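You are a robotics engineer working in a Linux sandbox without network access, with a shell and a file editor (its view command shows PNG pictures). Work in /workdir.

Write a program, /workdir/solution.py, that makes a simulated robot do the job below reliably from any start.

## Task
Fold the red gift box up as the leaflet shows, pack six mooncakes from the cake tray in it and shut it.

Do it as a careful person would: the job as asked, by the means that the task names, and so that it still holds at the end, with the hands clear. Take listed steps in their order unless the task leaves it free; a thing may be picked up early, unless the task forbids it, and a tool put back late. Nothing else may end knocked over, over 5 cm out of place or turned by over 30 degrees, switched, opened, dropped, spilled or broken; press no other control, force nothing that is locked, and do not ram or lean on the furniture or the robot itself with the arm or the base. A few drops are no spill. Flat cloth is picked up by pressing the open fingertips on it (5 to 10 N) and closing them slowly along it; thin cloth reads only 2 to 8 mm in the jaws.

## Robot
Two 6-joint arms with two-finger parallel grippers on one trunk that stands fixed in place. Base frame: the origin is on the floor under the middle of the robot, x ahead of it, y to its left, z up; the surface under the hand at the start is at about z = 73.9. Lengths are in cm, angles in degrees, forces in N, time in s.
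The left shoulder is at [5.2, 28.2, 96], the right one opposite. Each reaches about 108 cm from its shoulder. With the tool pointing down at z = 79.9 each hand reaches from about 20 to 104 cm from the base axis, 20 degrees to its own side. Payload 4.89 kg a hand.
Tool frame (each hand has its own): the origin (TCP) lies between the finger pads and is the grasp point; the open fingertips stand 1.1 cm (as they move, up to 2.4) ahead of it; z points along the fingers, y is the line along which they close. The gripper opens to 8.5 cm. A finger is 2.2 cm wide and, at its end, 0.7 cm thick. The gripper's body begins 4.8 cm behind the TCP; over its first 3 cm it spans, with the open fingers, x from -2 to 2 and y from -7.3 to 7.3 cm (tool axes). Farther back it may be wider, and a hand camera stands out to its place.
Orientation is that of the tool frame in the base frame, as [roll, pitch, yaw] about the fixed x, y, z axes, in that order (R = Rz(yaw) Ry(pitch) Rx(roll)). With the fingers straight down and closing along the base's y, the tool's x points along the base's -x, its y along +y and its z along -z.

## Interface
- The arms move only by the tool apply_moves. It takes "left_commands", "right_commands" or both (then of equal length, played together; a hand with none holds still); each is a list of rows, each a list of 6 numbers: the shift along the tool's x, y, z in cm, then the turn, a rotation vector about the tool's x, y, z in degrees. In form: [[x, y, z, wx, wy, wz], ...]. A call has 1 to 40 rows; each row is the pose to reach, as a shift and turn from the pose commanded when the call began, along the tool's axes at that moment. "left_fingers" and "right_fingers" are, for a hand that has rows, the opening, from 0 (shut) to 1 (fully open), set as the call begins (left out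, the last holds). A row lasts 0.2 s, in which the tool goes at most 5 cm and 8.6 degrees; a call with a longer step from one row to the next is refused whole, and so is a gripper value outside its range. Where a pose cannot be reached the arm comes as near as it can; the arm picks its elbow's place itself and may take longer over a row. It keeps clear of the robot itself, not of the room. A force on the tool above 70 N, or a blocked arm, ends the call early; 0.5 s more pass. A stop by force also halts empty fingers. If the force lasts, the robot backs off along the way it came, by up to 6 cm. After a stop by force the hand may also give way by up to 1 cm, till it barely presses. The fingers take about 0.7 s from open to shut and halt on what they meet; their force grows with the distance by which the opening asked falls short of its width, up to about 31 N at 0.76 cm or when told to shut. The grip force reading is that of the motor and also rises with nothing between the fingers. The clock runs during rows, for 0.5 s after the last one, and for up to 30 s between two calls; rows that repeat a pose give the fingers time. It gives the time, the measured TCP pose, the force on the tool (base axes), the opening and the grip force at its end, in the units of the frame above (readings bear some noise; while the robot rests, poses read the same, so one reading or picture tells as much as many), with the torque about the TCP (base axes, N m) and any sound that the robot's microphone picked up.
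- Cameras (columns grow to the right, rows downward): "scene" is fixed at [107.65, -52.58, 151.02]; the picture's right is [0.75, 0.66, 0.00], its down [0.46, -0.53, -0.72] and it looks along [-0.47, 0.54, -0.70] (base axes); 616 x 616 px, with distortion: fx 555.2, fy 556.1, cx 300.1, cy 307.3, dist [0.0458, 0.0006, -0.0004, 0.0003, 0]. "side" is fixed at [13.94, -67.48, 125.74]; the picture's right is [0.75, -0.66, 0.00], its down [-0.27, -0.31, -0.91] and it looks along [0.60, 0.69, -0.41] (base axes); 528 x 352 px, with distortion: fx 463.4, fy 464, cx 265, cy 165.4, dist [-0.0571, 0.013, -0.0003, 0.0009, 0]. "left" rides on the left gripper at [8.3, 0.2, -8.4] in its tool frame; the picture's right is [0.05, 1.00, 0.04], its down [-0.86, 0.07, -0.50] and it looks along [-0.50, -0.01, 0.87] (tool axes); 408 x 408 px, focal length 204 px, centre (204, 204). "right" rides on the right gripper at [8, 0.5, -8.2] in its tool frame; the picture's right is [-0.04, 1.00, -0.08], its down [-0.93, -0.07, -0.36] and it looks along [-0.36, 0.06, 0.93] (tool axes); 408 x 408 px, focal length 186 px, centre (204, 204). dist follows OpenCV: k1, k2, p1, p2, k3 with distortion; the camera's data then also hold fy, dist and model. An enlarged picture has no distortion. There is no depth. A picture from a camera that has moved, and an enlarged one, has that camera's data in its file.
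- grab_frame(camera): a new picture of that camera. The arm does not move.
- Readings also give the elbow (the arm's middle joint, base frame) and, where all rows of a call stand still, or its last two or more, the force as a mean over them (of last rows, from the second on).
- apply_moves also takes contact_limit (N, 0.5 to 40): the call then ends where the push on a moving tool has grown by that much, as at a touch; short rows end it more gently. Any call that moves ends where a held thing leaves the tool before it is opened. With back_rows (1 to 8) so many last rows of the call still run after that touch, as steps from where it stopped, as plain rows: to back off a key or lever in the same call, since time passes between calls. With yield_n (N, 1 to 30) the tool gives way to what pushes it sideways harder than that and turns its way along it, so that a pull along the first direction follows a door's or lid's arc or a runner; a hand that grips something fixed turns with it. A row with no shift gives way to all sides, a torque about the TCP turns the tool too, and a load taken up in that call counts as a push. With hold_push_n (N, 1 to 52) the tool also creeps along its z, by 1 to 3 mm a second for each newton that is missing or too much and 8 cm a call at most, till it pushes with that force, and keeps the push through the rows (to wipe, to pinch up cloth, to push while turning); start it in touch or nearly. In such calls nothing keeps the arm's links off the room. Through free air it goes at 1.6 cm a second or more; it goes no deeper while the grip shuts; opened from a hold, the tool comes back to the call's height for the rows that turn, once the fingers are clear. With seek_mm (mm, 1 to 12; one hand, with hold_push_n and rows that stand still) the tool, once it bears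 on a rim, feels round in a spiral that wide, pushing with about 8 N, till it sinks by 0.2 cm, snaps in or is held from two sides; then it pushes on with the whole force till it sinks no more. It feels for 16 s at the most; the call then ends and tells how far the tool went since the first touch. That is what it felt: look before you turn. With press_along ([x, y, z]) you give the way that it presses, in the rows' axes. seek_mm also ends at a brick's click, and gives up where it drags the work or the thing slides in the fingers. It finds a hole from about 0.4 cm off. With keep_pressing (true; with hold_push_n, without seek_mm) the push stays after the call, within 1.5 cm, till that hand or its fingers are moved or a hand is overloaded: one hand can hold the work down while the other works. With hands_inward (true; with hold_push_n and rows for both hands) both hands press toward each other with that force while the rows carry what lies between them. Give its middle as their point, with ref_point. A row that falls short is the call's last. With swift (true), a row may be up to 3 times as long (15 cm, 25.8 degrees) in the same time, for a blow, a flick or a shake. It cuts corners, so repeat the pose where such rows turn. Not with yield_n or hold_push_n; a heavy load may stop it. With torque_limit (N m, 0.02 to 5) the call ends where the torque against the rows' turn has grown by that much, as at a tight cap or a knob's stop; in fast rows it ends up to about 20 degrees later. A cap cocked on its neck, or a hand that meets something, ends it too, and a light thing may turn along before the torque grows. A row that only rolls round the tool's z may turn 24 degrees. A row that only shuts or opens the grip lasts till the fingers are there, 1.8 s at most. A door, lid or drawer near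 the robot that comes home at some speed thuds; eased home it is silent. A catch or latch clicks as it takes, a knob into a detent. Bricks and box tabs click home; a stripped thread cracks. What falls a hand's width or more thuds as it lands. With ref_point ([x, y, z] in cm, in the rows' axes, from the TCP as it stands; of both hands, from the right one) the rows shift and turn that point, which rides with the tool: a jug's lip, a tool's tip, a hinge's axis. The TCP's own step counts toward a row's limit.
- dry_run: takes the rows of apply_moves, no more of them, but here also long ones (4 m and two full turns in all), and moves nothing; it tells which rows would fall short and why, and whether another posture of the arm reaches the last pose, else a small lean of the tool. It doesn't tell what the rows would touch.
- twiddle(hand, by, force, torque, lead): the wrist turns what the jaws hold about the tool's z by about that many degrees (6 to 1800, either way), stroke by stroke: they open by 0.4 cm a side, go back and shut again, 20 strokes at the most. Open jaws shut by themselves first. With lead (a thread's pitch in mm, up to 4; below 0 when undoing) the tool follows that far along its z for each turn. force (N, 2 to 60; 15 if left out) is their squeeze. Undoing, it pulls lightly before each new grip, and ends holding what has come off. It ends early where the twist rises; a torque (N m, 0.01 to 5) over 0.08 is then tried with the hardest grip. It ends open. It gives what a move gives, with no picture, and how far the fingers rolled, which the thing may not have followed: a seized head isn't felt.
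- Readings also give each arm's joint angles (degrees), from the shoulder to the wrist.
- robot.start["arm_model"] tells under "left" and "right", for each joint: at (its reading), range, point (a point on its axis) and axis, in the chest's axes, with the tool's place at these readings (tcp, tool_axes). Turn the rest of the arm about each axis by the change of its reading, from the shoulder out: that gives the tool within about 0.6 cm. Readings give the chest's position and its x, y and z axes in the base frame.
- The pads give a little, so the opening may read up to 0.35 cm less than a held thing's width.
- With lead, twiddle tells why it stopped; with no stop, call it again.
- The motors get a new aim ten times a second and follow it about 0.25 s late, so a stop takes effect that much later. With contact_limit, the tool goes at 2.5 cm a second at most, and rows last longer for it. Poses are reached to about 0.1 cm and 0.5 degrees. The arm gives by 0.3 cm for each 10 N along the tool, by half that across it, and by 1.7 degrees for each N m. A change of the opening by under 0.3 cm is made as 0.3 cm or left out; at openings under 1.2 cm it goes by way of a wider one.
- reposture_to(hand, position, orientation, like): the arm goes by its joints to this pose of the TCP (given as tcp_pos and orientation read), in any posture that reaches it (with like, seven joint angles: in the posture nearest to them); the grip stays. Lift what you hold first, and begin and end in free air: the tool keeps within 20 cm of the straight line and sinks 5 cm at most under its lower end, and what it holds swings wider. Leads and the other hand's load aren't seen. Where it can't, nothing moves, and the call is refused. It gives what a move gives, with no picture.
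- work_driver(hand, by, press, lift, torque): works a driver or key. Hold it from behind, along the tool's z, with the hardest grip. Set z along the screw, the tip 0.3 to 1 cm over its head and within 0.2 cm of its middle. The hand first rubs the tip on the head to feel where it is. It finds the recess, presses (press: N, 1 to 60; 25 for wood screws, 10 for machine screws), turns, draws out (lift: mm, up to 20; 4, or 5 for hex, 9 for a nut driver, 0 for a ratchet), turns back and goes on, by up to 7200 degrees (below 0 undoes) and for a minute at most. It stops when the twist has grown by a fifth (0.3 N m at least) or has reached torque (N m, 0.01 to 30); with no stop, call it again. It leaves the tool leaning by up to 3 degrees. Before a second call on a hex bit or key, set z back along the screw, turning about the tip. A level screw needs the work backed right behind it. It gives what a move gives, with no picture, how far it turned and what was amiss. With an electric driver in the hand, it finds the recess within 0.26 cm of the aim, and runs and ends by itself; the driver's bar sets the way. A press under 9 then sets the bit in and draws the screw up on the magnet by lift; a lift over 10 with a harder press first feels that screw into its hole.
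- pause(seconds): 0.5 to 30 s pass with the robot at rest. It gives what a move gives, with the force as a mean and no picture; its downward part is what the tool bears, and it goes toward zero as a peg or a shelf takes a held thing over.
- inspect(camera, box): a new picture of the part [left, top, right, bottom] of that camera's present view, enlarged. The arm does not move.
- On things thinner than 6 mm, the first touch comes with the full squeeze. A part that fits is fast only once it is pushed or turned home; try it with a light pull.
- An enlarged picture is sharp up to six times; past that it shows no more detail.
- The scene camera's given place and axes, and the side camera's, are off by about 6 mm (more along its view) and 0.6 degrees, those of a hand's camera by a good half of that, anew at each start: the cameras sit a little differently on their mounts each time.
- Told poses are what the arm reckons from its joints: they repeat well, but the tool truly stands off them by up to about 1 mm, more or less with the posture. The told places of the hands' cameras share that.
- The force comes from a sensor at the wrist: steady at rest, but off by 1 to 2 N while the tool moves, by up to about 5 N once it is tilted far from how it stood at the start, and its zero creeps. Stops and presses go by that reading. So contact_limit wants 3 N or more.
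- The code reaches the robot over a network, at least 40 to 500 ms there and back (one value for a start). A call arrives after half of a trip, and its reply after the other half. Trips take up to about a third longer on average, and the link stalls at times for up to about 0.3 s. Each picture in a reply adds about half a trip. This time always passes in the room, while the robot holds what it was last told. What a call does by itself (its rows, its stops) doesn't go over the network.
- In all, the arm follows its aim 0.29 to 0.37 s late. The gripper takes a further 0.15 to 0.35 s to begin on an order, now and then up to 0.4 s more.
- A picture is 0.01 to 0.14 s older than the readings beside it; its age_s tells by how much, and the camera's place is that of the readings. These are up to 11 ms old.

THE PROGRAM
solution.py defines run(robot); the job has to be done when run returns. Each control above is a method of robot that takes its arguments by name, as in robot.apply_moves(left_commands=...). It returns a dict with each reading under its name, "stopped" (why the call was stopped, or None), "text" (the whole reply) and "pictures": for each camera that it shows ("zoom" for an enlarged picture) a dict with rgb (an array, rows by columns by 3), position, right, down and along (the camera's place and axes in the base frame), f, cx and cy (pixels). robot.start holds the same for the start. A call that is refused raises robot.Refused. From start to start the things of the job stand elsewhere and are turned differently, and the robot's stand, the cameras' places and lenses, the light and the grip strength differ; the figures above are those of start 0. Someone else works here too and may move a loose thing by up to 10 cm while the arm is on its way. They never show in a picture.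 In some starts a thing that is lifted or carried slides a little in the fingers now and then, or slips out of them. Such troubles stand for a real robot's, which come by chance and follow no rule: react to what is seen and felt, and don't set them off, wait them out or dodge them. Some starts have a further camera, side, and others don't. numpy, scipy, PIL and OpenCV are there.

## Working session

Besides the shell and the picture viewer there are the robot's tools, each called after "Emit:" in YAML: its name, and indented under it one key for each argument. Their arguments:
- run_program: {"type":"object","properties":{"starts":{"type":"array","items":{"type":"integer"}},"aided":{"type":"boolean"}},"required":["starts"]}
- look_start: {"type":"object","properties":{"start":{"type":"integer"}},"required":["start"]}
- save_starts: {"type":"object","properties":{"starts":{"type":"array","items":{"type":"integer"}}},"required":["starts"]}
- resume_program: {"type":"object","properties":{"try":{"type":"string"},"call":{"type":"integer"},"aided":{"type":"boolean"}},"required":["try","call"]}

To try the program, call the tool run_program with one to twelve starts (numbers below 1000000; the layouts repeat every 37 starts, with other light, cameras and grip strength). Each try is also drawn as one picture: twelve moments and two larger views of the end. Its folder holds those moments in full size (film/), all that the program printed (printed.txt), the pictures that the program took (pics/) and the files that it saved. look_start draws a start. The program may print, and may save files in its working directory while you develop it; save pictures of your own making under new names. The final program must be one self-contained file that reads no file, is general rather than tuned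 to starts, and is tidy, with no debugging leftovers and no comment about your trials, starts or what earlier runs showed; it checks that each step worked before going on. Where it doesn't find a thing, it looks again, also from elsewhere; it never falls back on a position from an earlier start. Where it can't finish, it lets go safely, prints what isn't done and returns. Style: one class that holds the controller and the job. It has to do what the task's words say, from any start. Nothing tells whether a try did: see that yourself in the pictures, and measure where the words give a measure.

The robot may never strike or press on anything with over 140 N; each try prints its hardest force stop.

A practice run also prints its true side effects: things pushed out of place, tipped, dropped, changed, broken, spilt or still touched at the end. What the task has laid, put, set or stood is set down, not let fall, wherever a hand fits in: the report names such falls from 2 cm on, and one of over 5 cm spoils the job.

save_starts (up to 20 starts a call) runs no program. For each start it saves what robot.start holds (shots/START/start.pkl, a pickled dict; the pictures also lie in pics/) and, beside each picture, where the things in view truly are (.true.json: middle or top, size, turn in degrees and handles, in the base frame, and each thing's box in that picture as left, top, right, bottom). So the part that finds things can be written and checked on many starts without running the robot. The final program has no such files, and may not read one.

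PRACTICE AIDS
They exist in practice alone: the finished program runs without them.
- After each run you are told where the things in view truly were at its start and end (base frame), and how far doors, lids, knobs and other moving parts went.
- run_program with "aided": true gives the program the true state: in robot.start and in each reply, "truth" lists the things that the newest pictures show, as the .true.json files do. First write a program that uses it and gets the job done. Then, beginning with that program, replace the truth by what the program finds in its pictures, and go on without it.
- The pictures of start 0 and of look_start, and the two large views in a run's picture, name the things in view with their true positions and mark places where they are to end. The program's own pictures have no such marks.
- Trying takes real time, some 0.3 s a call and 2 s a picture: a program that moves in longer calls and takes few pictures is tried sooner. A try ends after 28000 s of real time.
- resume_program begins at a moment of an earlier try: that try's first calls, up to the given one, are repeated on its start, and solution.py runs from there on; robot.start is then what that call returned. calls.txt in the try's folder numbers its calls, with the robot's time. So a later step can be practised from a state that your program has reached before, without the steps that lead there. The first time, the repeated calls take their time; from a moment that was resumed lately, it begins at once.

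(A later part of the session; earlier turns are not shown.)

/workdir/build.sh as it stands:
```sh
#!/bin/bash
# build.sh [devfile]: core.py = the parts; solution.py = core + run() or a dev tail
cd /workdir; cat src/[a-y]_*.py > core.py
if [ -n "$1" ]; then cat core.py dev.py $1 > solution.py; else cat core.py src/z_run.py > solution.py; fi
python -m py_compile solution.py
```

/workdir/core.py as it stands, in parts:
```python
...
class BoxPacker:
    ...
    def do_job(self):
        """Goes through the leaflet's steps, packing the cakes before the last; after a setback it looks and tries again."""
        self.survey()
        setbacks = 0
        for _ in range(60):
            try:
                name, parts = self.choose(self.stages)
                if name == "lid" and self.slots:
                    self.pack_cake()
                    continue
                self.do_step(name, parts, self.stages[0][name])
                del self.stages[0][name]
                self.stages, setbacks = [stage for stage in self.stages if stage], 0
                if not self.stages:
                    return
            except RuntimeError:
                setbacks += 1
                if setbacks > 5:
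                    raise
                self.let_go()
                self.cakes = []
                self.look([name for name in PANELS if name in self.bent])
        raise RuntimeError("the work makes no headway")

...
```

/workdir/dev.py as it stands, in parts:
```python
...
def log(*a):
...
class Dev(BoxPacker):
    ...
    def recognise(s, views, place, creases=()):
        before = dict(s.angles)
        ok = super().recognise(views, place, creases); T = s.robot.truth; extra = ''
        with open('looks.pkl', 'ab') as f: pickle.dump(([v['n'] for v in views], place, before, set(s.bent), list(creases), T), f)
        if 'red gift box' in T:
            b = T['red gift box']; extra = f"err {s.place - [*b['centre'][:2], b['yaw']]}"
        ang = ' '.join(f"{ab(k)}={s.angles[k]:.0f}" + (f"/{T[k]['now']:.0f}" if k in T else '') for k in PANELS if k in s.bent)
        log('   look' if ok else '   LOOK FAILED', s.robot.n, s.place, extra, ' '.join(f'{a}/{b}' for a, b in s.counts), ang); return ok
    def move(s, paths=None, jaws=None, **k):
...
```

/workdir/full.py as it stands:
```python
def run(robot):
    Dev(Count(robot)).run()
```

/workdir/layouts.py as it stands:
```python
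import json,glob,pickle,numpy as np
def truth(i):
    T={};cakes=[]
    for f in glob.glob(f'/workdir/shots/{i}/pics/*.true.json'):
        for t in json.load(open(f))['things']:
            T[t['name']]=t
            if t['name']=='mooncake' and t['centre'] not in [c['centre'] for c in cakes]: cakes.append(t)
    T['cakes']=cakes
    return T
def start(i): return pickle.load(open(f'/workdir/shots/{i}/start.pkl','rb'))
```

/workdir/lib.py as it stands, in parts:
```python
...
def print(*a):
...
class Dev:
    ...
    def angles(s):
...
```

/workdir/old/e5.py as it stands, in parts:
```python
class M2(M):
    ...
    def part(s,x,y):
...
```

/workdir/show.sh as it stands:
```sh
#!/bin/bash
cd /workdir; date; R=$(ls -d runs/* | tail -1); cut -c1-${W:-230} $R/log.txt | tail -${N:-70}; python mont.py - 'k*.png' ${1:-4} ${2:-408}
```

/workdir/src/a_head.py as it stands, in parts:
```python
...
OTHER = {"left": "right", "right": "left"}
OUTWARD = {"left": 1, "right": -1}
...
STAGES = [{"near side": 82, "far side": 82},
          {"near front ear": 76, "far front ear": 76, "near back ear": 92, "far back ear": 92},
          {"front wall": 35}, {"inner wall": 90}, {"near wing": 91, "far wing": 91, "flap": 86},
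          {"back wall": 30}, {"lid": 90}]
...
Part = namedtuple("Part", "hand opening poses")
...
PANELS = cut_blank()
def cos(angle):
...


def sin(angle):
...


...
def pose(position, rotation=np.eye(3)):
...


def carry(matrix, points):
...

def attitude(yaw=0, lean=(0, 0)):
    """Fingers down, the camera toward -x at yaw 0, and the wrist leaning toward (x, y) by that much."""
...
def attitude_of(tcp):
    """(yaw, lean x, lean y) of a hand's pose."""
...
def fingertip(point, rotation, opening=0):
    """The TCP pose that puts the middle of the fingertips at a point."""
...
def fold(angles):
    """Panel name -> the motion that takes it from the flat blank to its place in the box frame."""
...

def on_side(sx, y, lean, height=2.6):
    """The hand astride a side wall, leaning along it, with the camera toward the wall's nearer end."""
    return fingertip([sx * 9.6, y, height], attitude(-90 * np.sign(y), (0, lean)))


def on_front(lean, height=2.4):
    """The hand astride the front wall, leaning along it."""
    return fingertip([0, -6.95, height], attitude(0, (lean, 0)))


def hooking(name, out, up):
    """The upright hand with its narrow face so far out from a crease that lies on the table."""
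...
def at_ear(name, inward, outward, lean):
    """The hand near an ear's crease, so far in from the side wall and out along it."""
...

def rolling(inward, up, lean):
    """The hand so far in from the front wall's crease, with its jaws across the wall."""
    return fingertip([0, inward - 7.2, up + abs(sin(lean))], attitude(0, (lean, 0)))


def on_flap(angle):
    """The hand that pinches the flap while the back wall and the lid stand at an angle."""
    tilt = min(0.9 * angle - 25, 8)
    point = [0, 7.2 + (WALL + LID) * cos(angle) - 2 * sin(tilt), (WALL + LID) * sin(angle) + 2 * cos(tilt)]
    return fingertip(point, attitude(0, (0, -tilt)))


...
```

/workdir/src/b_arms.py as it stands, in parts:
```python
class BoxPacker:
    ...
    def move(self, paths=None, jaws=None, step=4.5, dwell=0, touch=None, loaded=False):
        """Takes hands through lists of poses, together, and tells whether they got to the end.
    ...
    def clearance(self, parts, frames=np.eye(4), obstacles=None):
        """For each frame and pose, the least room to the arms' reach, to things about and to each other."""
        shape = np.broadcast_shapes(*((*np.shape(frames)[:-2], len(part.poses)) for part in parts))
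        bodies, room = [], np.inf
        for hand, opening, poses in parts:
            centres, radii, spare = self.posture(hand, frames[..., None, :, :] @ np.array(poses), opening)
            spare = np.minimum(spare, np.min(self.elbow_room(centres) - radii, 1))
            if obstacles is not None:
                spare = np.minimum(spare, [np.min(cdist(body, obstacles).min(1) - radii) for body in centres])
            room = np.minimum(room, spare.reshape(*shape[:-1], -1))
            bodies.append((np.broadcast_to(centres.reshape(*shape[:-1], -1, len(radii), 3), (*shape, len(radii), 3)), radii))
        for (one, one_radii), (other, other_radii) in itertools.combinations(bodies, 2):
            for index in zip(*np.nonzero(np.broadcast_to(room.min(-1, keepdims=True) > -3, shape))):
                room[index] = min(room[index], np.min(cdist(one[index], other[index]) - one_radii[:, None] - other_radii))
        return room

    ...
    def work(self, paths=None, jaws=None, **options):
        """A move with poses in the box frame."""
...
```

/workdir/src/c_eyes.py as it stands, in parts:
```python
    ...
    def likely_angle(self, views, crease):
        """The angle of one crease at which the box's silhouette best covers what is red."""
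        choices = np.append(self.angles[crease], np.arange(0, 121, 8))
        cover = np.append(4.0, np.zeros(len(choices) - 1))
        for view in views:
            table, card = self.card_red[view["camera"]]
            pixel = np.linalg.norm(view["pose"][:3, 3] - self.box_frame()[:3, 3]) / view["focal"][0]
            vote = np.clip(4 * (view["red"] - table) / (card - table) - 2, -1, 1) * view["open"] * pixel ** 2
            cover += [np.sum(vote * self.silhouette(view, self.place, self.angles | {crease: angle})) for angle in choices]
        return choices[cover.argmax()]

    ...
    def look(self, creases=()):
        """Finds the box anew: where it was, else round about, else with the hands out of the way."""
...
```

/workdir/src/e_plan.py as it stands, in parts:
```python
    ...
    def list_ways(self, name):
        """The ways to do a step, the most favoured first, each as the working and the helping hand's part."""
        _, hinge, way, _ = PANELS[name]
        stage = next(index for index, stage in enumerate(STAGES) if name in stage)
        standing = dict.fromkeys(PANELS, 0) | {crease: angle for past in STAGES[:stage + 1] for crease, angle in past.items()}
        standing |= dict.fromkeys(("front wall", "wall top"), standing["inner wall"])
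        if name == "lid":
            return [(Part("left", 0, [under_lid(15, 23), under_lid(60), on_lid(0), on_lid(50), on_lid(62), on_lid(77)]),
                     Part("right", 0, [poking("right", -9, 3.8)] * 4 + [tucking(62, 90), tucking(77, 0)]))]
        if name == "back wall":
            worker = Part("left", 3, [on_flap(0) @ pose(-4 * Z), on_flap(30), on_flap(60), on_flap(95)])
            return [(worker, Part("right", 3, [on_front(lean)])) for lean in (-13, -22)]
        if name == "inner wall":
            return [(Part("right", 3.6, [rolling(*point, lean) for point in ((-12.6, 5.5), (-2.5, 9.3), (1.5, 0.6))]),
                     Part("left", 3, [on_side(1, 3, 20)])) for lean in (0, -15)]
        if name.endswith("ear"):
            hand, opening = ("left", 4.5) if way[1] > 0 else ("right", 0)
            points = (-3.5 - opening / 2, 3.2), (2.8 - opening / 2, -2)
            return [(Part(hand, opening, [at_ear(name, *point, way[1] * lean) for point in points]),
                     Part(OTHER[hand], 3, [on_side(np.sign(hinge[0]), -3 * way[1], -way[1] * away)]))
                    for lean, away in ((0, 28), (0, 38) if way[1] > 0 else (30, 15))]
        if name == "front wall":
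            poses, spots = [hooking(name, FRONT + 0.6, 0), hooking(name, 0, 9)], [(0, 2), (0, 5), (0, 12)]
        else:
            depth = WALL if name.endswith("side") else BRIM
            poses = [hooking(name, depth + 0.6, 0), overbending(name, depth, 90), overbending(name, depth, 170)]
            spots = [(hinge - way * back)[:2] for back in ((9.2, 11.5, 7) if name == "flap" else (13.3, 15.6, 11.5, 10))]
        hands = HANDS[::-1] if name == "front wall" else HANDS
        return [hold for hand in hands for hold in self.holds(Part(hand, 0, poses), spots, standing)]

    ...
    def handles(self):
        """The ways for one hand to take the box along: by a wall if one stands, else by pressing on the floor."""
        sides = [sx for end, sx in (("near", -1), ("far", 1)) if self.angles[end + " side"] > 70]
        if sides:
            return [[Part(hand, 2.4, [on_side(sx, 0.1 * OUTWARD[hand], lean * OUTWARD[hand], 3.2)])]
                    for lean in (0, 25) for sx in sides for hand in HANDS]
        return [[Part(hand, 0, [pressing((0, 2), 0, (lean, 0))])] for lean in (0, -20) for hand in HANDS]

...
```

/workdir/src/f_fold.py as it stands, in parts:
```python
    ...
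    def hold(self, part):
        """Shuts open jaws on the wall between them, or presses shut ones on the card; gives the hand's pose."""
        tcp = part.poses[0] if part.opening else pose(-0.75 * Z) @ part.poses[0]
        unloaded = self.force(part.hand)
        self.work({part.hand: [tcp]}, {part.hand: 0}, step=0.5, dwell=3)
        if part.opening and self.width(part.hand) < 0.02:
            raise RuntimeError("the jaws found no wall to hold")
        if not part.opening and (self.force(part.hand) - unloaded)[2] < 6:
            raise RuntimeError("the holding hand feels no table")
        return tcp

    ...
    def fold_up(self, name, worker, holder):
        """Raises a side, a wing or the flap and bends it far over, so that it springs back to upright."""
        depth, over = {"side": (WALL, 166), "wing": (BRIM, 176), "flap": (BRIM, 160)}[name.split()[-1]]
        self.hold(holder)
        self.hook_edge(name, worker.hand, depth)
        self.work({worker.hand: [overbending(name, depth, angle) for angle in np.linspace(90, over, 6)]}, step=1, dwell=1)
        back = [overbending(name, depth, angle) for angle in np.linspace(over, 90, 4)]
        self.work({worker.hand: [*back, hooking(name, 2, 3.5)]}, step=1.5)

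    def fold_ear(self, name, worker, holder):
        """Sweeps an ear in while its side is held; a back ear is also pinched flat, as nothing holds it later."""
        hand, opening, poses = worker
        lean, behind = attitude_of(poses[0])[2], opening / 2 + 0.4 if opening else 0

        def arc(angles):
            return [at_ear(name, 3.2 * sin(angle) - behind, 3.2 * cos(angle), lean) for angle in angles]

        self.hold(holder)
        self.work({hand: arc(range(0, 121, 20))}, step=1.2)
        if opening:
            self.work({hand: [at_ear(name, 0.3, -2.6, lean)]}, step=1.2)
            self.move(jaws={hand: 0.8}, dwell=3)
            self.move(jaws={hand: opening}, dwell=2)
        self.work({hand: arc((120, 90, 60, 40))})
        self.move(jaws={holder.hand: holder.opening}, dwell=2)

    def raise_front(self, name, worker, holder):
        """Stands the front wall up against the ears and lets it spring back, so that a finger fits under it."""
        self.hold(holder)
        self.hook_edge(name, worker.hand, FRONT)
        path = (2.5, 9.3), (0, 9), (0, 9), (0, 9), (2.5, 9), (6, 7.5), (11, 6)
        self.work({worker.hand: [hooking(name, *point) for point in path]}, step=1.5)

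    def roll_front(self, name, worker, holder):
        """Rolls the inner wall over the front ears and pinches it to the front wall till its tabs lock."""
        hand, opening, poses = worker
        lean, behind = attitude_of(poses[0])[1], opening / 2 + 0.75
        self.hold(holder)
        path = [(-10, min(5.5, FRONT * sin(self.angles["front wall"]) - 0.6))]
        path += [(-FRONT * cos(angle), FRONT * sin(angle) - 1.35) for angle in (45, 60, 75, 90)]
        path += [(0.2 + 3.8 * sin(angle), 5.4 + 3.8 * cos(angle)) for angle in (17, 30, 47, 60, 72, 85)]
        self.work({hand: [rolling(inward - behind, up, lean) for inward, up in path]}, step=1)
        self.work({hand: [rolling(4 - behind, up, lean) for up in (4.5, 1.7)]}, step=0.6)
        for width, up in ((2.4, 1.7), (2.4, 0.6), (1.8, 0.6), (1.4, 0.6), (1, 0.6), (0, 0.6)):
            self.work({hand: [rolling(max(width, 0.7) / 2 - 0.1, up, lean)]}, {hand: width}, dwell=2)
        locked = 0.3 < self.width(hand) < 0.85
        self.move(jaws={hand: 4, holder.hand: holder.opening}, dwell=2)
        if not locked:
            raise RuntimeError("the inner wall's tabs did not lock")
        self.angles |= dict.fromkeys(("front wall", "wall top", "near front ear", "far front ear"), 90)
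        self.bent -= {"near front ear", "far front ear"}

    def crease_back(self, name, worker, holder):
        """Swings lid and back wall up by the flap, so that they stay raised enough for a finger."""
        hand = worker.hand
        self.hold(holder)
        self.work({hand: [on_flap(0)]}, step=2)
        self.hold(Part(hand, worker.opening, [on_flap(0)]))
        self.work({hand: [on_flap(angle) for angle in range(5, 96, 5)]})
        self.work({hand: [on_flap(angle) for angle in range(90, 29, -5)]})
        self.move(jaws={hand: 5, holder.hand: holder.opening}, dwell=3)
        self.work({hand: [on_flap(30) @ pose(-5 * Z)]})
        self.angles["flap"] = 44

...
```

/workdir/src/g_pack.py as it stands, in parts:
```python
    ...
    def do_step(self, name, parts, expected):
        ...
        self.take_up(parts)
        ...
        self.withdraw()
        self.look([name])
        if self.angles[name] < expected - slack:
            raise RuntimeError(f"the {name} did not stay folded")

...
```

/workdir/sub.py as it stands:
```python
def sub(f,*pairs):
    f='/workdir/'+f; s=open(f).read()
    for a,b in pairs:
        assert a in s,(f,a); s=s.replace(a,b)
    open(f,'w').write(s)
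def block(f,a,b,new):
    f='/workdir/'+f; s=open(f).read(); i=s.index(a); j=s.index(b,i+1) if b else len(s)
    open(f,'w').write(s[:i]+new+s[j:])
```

View /workdir/v/m.png

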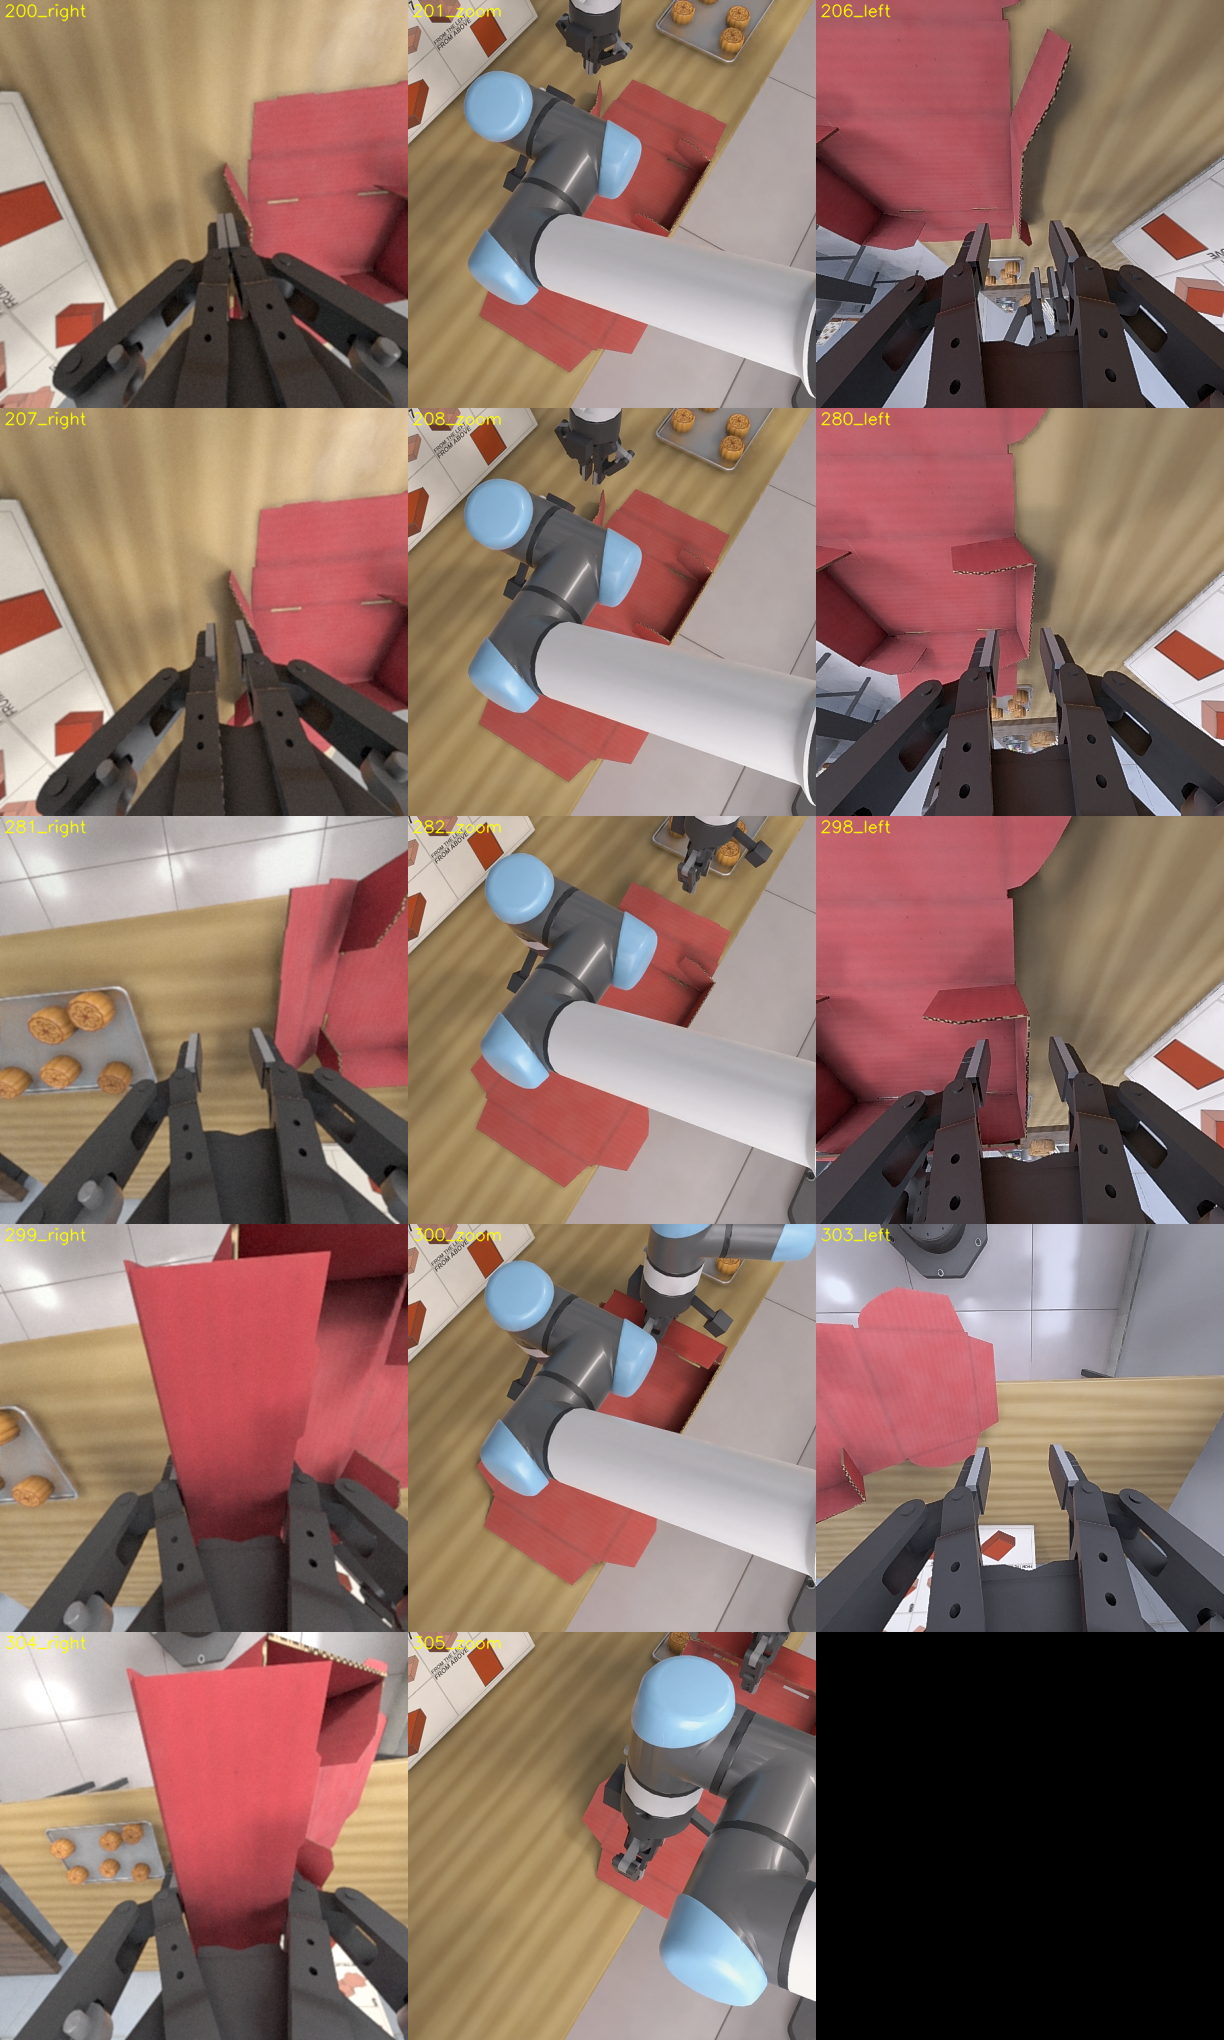

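```bash
cd /workdir && cat > /tmp/e.py <<'EOF'
import sys; sys.path.insert(0,'/workdir')
from sub import *
sub('src/a_head.py',
 ('{"near front ear": 76, "far front ear": 76,','{"near front ear": 92, "far front ear": 92,'),
 ('{"front wall": 35}','{"front wall": 42}'))
block('src/a_head.py','def on_side(','def on_front(','''def on_side(sx, y, lean, height=2.6):
    """The hand astride a side wall that sags outward, and then holding it upright; it leans along the wall."""
    return [fingertip([sx * x, y, height], attitude(-90 * np.sign(y), (0, lean))) for x in (10.1, 9.6)]


''')
block('src/a_head.py','def rolling(','def on_flap(','''def rolling(y, z, lean, tilt, aside):
    """The hand with its jaws across the front wall and tilted out from it, with their middle so far aside of a point."""
    return fingertip([0, y, z + abs(sin(lean))], attitude(0, (lean, -tilt))) @ pose(aside * Y)


''')
block('src/e_plan.py','        if name == "inner wall":','        if name == "front wall":','''        if name == "inner wall":
            return [(Part("right", 4.2, [rolling(y, z, lean, tilt, -2.1) for y, z, tilt in ((-19, 5.5, 35), (-7.2, 8.5, 35), (-4.7, 0.6, 0))]),
                     Part("left", 3.4, on_side(1, 3, 20))) for lean in (0, -15)]
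        if name.endswith("ear"):
            hand = "left" if way[1] > 0 else "right"
            return [(Part(hand, 0, [at_ear(name, *point, way[1] * lean) for point in ((-5.6, 2.6), (0.5, -2.6))]),
                     Part(OTHER[hand], 3.4, on_side(np.sign(hinge[0]), -3 * way[1], -way[1] * away)))
                    for lean, away in ((10, 22), (30, 15), (0, 38))]
''')
sub('src/e_plan.py',
 ('[[Part(hand, 2.4, [on_side(sx, 0.1 * OUTWARD[hand], lean * OUTWARD[hand], 3.2)])]','[[Part(hand, 2.8, on_side(sx, 0.1 * OUTWARD[hand], lean * OUTWARD[hand], 3.2))]'))
sub('src/b_arms.py',
 ('''        shape = np.broadcast_shapes(*((*np.shape(frames)[:-2], len(part.poses)) for part in parts))
''','''        shape = *np.shape(frames)[:-2], max(len(part.poses) for part in parts)
'''),
 ('''            room = np.minimum(room, spare.reshape(*shape[:-1], -1))
            bodies.append((np.broadcast_to(centres.reshape(*shape[:-1], -1, len(radii), 3), (*shape, len(radii), 3)), radii))
''','''            staying = np.minimum(np.arange(shape[-1]), len(poses) - 1)
            room = np.minimum(room, spare.reshape(*shape[:-1], len(poses))[..., staying])
            bodies.append((centres.reshape(*shape[:-1], len(poses), len(radii), 3)[..., staying, :, :], radii))
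'''))
sub('src/f_fold.py',
 ('tcp = part.poses[0] if part.opening else pose(-0.75 * Z) @ part.poses[0]','tcp = part.poses[-1] if part.opening else pose(-0.75 * Z) @ part.poses[-1]'),
 ('''        self.work({worker.hand: [*back, hooking(name, 2, 3.5)]}, step=1.5)
''','''        self.work({worker.hand: [*back, hooking(name, 2, 3.5)]}, step=1.5)
        splayed = {ear: -28 for ear, panel in PANELS.items() if panel[0] == name}
        self.angles |= splayed
        self.bent |= set(splayed)
'''))
block('src/f_fold.py','    def fold_ear(','    def raise_front(','''    def fold_ear(self, name, worker, holder):
        """Sweeps an ear in while its side is held, and pinches it flat, so that it springs back to square."""
        hand, opening, lean = worker.hand, 4.5, attitude_of(worker.poses[0])[2]

        def arc(angles):
            return [at_ear(name, 3.2 * sin(angle) - opening / 2 - 0.4, 3.2 * cos(angle), lean) for angle in angles]

        self.hold(holder)
        self.work({hand: arc([0])}, step=1.5)
        self.work({hand: [*arc(range(0, 121, 20)), at_ear(name, 0.3, -2.6, lean)]}, {hand: opening}, step=1.2)
        self.move(jaws={hand: 0.8}, dwell=3)
        self.move(jaws={hand: opening}, dwell=2)
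        self.work({hand: arc((120, 90, 60, 40))})
        self.move(jaws={holder.hand: holder.opening}, dwell=2)

''')
block('src/f_fold.py','    def roll_front(','    def crease_back(','''    def roll_front(self, name, worker, holder):
        """Rolls the inner wall over the front ears and pinches it to the front wall till its tabs lock.

        The leading finger pushes on the inner wall while the other one keeps the front wall up.
        """
        hand, opening, poses = worker
        lean = attitude_of(poses[0])[1]
        creases = "front wall", "wall top", "inner wall"
        start = [self.angles[crease] for crease in creases]
        states = [*np.linspace(start, [90, *start[1:]], 5), *np.linspace([90, *start[1:]], [90, 45, 45], 7)[1:]]
        spots = [carry(fold(self.angles | dict(zip(creases, state)))[name], -15.7 * Y) for state in states]
        self.hold(holder)
        self.work({hand: [rolling(y, z, lean, 35, -opening / 2) for _, y, z in spots]}, step=1)
        self.angles |= dict.fromkeys(creases, 46)
        self.bent |= set(creases)
        for width, tilt, z in ((3.4, 18, 2.7), (2.4, 0, 1.7), (2.4, 0, 0.6), (1.8, 0, 0.6), (1.4, 0, 0.6), (1, 0, 0.6), (0, 0, 0.6)):
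            self.work({hand: [rolling(-7.3, z, lean, tilt, max(width, 0.7) / 2)]}, {hand: width}, step=0.6, dwell=2)
            if self.width(hand) > width + 0.85:
                break
        locked = 0.3 < self.width(hand) < 0.85
        self.move(jaws={hand: 4 if locked else 8, holder.hand: holder.opening}, dwell=3)
        if not locked:
            raise RuntimeError("the inner wall's tabs did not lock")
        fixed = {*creases, "near front ear", "far front ear"}
        self.angles |= dict.fromkeys(fixed | {"near side", "far side"}, 90)
        self.bent -= fixed - {"front wall"}

''')
sub('src/c_eyes.py',('np.arange(0, 121, 8))','np.arange(-48 if crease.endswith("ear") else 0, 97, 8))'))
sub('src/g_pack.py',('        self.look([name])\n','        self.look({name} & self.bent)\n'))
EOF
python /tmp/e.py && ./build.sh full.py && cat mock.py | head -70 && cat t4.py | head -40
```

```text
# kinematic mock: checks the control flow, row limits and routes offline
import os,sys,time; os.makedirs('/tmp/mock',exist_ok=True); sys.path.insert(0,'/workdir')
from core import *
from layouts import *
from t2 import load
class Robot:
    class Refused(Exception): pass
    def __init__(s,st): s.start=st; s.r=dict(st); s.n=0; s.t=0; s.T={h:pose(st[h+'_tcp_pos'],Rotation.from_euler('xyz',st[h+'_orientation'],degrees=True).as_matrix()) for h in HANDS}
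    def apply_moves(s,**k):
        s.n+=1; s.r=dict(s.r); s.r['stopped']=None
        for h in HANDS:
            if h+'_commands' in k:
                R=np.array(k[h+'_commands']); assert 1<=len(R)<=40; prev=s.T[h]
                for r in R:
                    T=s.T[h]@pose(r[:3],turn(r[3:])); g=gap(prev,T); assert g[0]<5 and g[1]<8.6,g; prev=T
                s.T[h]=T; s.r[h+'_tcp_pos']=T[:3,3]; s.r[h+'_orientation']=Rotation.from_matrix(T[:3,:3]).as_euler('xyz',degrees=True)
                s.r[h+'_wrist_force']=[0,0,15*(carry(T,2.4*Z)[2]<s.table+.2)]
            if h+'_fingers' in k: s.r[h+'_gripper_width']=max(.6,8.5*k[h+'_fingers']); s.r[h+'_finger_force']=4
        s.t+=.2*len(R)+.7
        return s.r
for i,q in enumerate(load()):
    if len(sys.argv)>1 and str(i) not in sys.argv[1:]: continue
    p=q; p.robot=Robot(start(i)); p.robot.table=p.table; t=time.time()
    tc=[np.array([*c['centre'][:2],TRAY]) for c in truth(i)['cakes']]
    def survey():
        for yaw, height in ((0, 13), (55, 26), (-55, 26)): p.travel({hand: p.lookout(hand, p.beside_box(hand), yaw, height) for hand in HANDS},dict.fromkeys(HANDS,0))
        p.chart_table([v for c,v in p.overviews.items() if c!='side' and c in p.warm_level])
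        p.spot_cakes=lambda v,m,r,f=TRAY:[c for c in tc if np.linalg.norm(c[:2]-m[:2])<r]
        p.measure_cakes=lambda v,c,resize=False:c
    p.survey=survey; p.look=lambda *a,**k:None; p.snap=lambda *a,**k:None
    lay=p.lay_cake
    def lay2(slot,lean):
        j=np.argmin([np.linalg.norm(c[:2]-p.aim['right'][:2,3]) for c in tc]); tc[j]=carry(p.box_frame(),slot)-p.table*Z; return lay(slot,lean)
    p.lay_cake=lay2
    def lg():
        import traceback; print(traceback.format_exc()[-900:]); raise SystemExit
    p.let_go=lg
    print(i,end=' ')
    try: p.do_job()
    except SystemExit: pass
    print(p.robot.n,round(p.robot.t),round(time.time()-t),end=' | ')
from t2 import *
import time,sys
np.set_printoptions(precision=0,suppress=True,linewidth=200)
for i,q in enumerate(load()):
    if len(sys.argv)>1 and str(i) not in sys.argv[1:]: continue
    p=q; p.chart_table([v for c,v in p.overviews.items() if c!='side' and c in p.warm_level]); t=time.time()
    out=[str(i),str(p.place)]
    def slide(place,way): p.place=place; out.append(f'>{place}{way[0].hand[0]}')
    p.slide=slide
    stages=[dict(s) for s in STAGES]
    try:
        while stages:
            name,way=p.choose(stages); p.angles[name]=stages[0].pop(name)
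            if name=='inner wall': p.angles|={'front wall':90,'wall top':90}
            out.append(''.join(w[0] for w in name.split())+':'+way[0].hand[0]+str([w is way for w in p.ways[name]].index(True)))
            stages=[s for s in stages if s]
    except RuntimeError as e: out.append(str(e))
    print(*out,round(time.time()-t))
for k,w in p.ways.items():
    if w[0][1].opening==0 and k!='lid': print(k,*[f"{j}{x[1].hand[0]}{attitude_of(x[1].poses[0])}".replace(' ','').replace('.',',') for j,x in enumerate(w)])
p.room=np.zeros(3),np.full((1,1,1),99.); p.table_edge[2]=30
print({k:[round(float(p.rate([x],[[65,10,0]])[1][0]),1) for x in w[:4]] for k,w in p.ways.items()})
```

```bash
cd /workdir && cat > /tmp/e.py <<'EOF'
import sys; sys.path.insert(0,'/workdir')
from sub import *
sub('src/g_pack.py',('''        self.look({name} & self.bent)
        if self.angles[name] < expected - slack:
''','''        outermost = "front wall" if name == "inner wall" else name
        self.look([outermost])
        if self.angles[outermost] < expected - slack:
'''))
EOF
python /tmp/e.py && ./build.sh full.py && ls -la /tmp/P.pkl && (python t4.py 0 1 2 3 4 5 6 7 8 9 > /tmp/a.txt & python t4.py 10 11 12 13 14 15 16 17 18 19 > /tmp/b.txt; wait; head -10 /tmp/a.txt; head -10 /tmp/b.txt; tail -1 /tmp/b.txt)
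```

```text
-rw-r--r-- 1 agent agent 359494164 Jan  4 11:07 /tmp/P.pkl
0 [68. 15.  3.] >[65. 15.  3.]l ns:l0 fs:l0 nfe:r0 ffe:r0 nbe:l0 fbe:l0 fw:r0 iw:r0 nw:l1 fw:l0 f:l0 bw:l0 l:l0 1
1 [64. 12. 31.] ns:l1 fs:l0 nfe:r0 nbe:l0 fbe:l0 >[63. 12. 21.]l ffe:r0 fw:r0 iw:r0 nw:l0 fw:l4 f:l0 bw:l0 l:l0 1
2 [84. 27. 30.] >[75. 24. 30.]l ns:l4 fs:l0 nfe:r0 nbe:l0 >[71. 21.  0.]l ffe:r1 fbe:l0 fw:r0 iw:r0 fw:l1 f:l2 >[71. 18. 10.]l nw:l5 bw:l0 l:l0 1
3 [85. 23. 21.] >[79. 23. 21.]l ns:l4 fs:l0 nfe:r0 nbe:l0 >[76. 11. -9.]l ffe:r0 fbe:l0 fw:r0 iw:r0 nw:l6 fw:l0 f:l1 bw:l0 l:l0 1
4 [77. 10. -7.] >[78.  7. -7.]l ns:l0 >[ 75.  16. -17.]l fs:l0 nfe:r1 ffe:r0 fbe:l0 >[ 77.   7. -17.]l nbe:l0 fw:r0 iw:r0 nw:l5 f:l1 >[77.  7. -7.]l fw:l0 bw:l0 l:l0 1
5 [81. 33. 56.] >[78. 21. 56.]l ns:r7 fs:l1 nfe:r0 nbe:l1 >[ 78.  24. -24.]l ffe:r1 fbe:l2 fw:r0 iw:r1 >[78. 12. 16.]l nw:l4 fw:l2 f:l1 bw:l0 l:l0 2
6 [ 79.   1. -28.] ns:l0 >[73. -8.  2.]l fs:r8 nfe:r0 ffe:r0 nbe:l0 fbe:l0 fw:r0 iw:r1 nw:l0 fw:l0 f:l0 bw:l0 l:l0 1
7 [71.  2. -9.] fs:r8 >[73.  2. -9.]l ns:l0 nfe:r0 ffe:r0 nbe:l0 fbe:l0 fw:r0 iw:r0 nw:l1 fw:l0 f:l0 bw:l0 l:l0 1
8 [67. 36. 38.] fs:l0 >[62. 36. -2.]l ns:l1 nfe:r0 ffe:r1 nbe:l0 fbe:l2 fw:r0 iw:r0 >[64. 24. 18.]l nw:l4 fw:l0 f:l1 bw:l0 l:l0 2
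9 [ 71. -17.  -9.] fs:r8 >[ 67. -14.  -9.]r ns:l1 nfe:r0 ffe:r0 nbe:l0 fbe:l0 fw:r0 iw:r0 nw:l0 fw:l0 f:l0 bw:l0 l:l0 1
10 [70. 21.  1.] ns:l0 fs:l0 nfe:r0 ffe:r1 nbe:l0 fbe:l0 >[64. 24. 11.]l fw:r0 iw:r0 nw:l5 fw:l0 f:l1 bw:l0 l:l0 1
11 [ 75.  16. -12.] ns:l0 fs:l0 nfe:r0 ffe:r0 nbe:l0 fbe:l0 fw:r0 iw:r0 fw:l5 f:l4 >[ 74.  13. -12.]l nw:l5 bw:l0 l:l0 1
12 [ 76.   6. -37.] ns:l0 >[73. 15.  3.]l fs:l0 nfe:r0 ffe:r1 nbe:l0 fbe:l0 fw:r0 iw:r0 nw:l5 fw:l0 f:l1 bw:l0 l:l0 1
13 [ 71.  13. -22.] fs:l0 >[69. 13. -2.]l ns:l0 nfe:r0 ffe:r0 nbe:l0 fbe:l0 fw:r0 iw:r0 nw:l2 fw:l0 f:l0 bw:l0 l:l0 1
14 [66. 16. 29.] fs:l0 >[65. 16. 19.]l ns:l1 nfe:r0 ffe:r1 nbe:l0 fbe:l0 fw:r0 iw:r0 nw:l1 fw:l1 f:l0 bw:l0 l:l0 1
15 [ 75.   8. -13.] ns:l0 >[73. 11. -3.]l fs:l0 nfe:r0 ffe:r0 nbe:l0 fbe:l2 fw:r0 iw:r0 nw:l3 fw:l0 f:l0 bw:l0 l:l0 1
16 [73. 26. 17.] fs:l0 >[70. 17.  7.]l ns:l0 nfe:r0 ffe:r1 nbe:l0 fbe:l0 fw:r0 iw:r0 nw:l4 fw:l0 f:l1 bw:l0 l:l0 2
17 [77. 19. 19.] ns:l2 fs:l0 nfe:r0 nbe:l0 >[71. 13.  9.]l ffe:r1 fbe:l0 fw:r0 iw:r0 nw:l2 fw:l0 f:l0 bw:l0 l:l0 1
18 [69.  1. 13.] ns:l1 fs:l0 nfe:r0 ffe:r0 nbe:l0 fbe:l0 fw:r0 iw:r0 nw:l0 fw:l1 f:l0 bw:l0 l:l0 1
19 [61. 37. 19.] ns:l2 fs:l0 nfe:r0 nbe:l0 >[61. 31.  9.]l ffe:r1 fbe:l2 fw:r0 iw:r0 fw:l5 f:l5 >[62. 25. 19.]l nw:l4 bw:l0 l:l0 1
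{'near side': [1.6, 1.5, 1.5, 2.0], 'far side': [1.8, 1.4, 1.6, 2.0], 'near front ear': [1.3, 2.0, 2.0], 'far front ear': [1.3, 2.0, 2.0], 'near back ear': [1.3, 2.0, 2.0], 'far back ear': [1.3, 2.0, 2.0], 'front wall': [2.0, 2.0, 2.0, 2.0], 'inner wall': [2.0, 2.0], 'near wing': [-1.1, 2.0, 1.8, 1.4], 'far wing': [1.2, 1.6, 1.2, 1.6], 'flap': [1.2, 1.4, 1.7, 2.0], 'back wall': [1.8, 2.0], 'lid': [2.0]}
```

```bash
cd /workdir && python mock.py 0 5 9 16 && cat > rep.py <<'EOF'
# rep.py RUNPREFIX : compact story of each try
import sys,glob,re
for d in sorted(glob.glob('runs/'+sys.argv[1]+'*')):
    try: L=open(d+'/log.txt').read().split('\n')
    except FileNotFoundError: print(d,'no log'); continue
    out=[]; last=''
    for l in L:
        s=l.strip()
        if s.startswith('=='): call=s.split()[3]
        elif re.match(r'(near|far|front|inner|back|flap|lid)',s):
            n=s.split(' [')[0]; out.append(''.join(w[0] for w in n.split())+('g' if 'wing' in n else '')+'@'+call)
        elif s.startswith('slide'): out.append('>')
        elif s.startswith(('TROUBLE','OFF','SLIP','count')): out.append('\n    '+re.sub(' +',' ',s.replace('RuntimeError: ',''))[:110]+' |')
        elif s.startswith('LOOK FAILED'): out.append('LF'+s.split()[2])
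        elif 'heard' in s: out.append('('+s.split('heard:')[-1].strip()[:14]+')')
        if s.startswith(('look','LOOK')): last=s
    print(d[5:],' '.join(out)); print('   ',re.sub(' +',' ',last)[:230]); print('   ',open(d+'/printed.txt').read().strip()[-200:])
EOF
```

```text
0 189 415 2 | 5 201 434 3 | 9 189 411 2 | 16 189 421 3 | 
```

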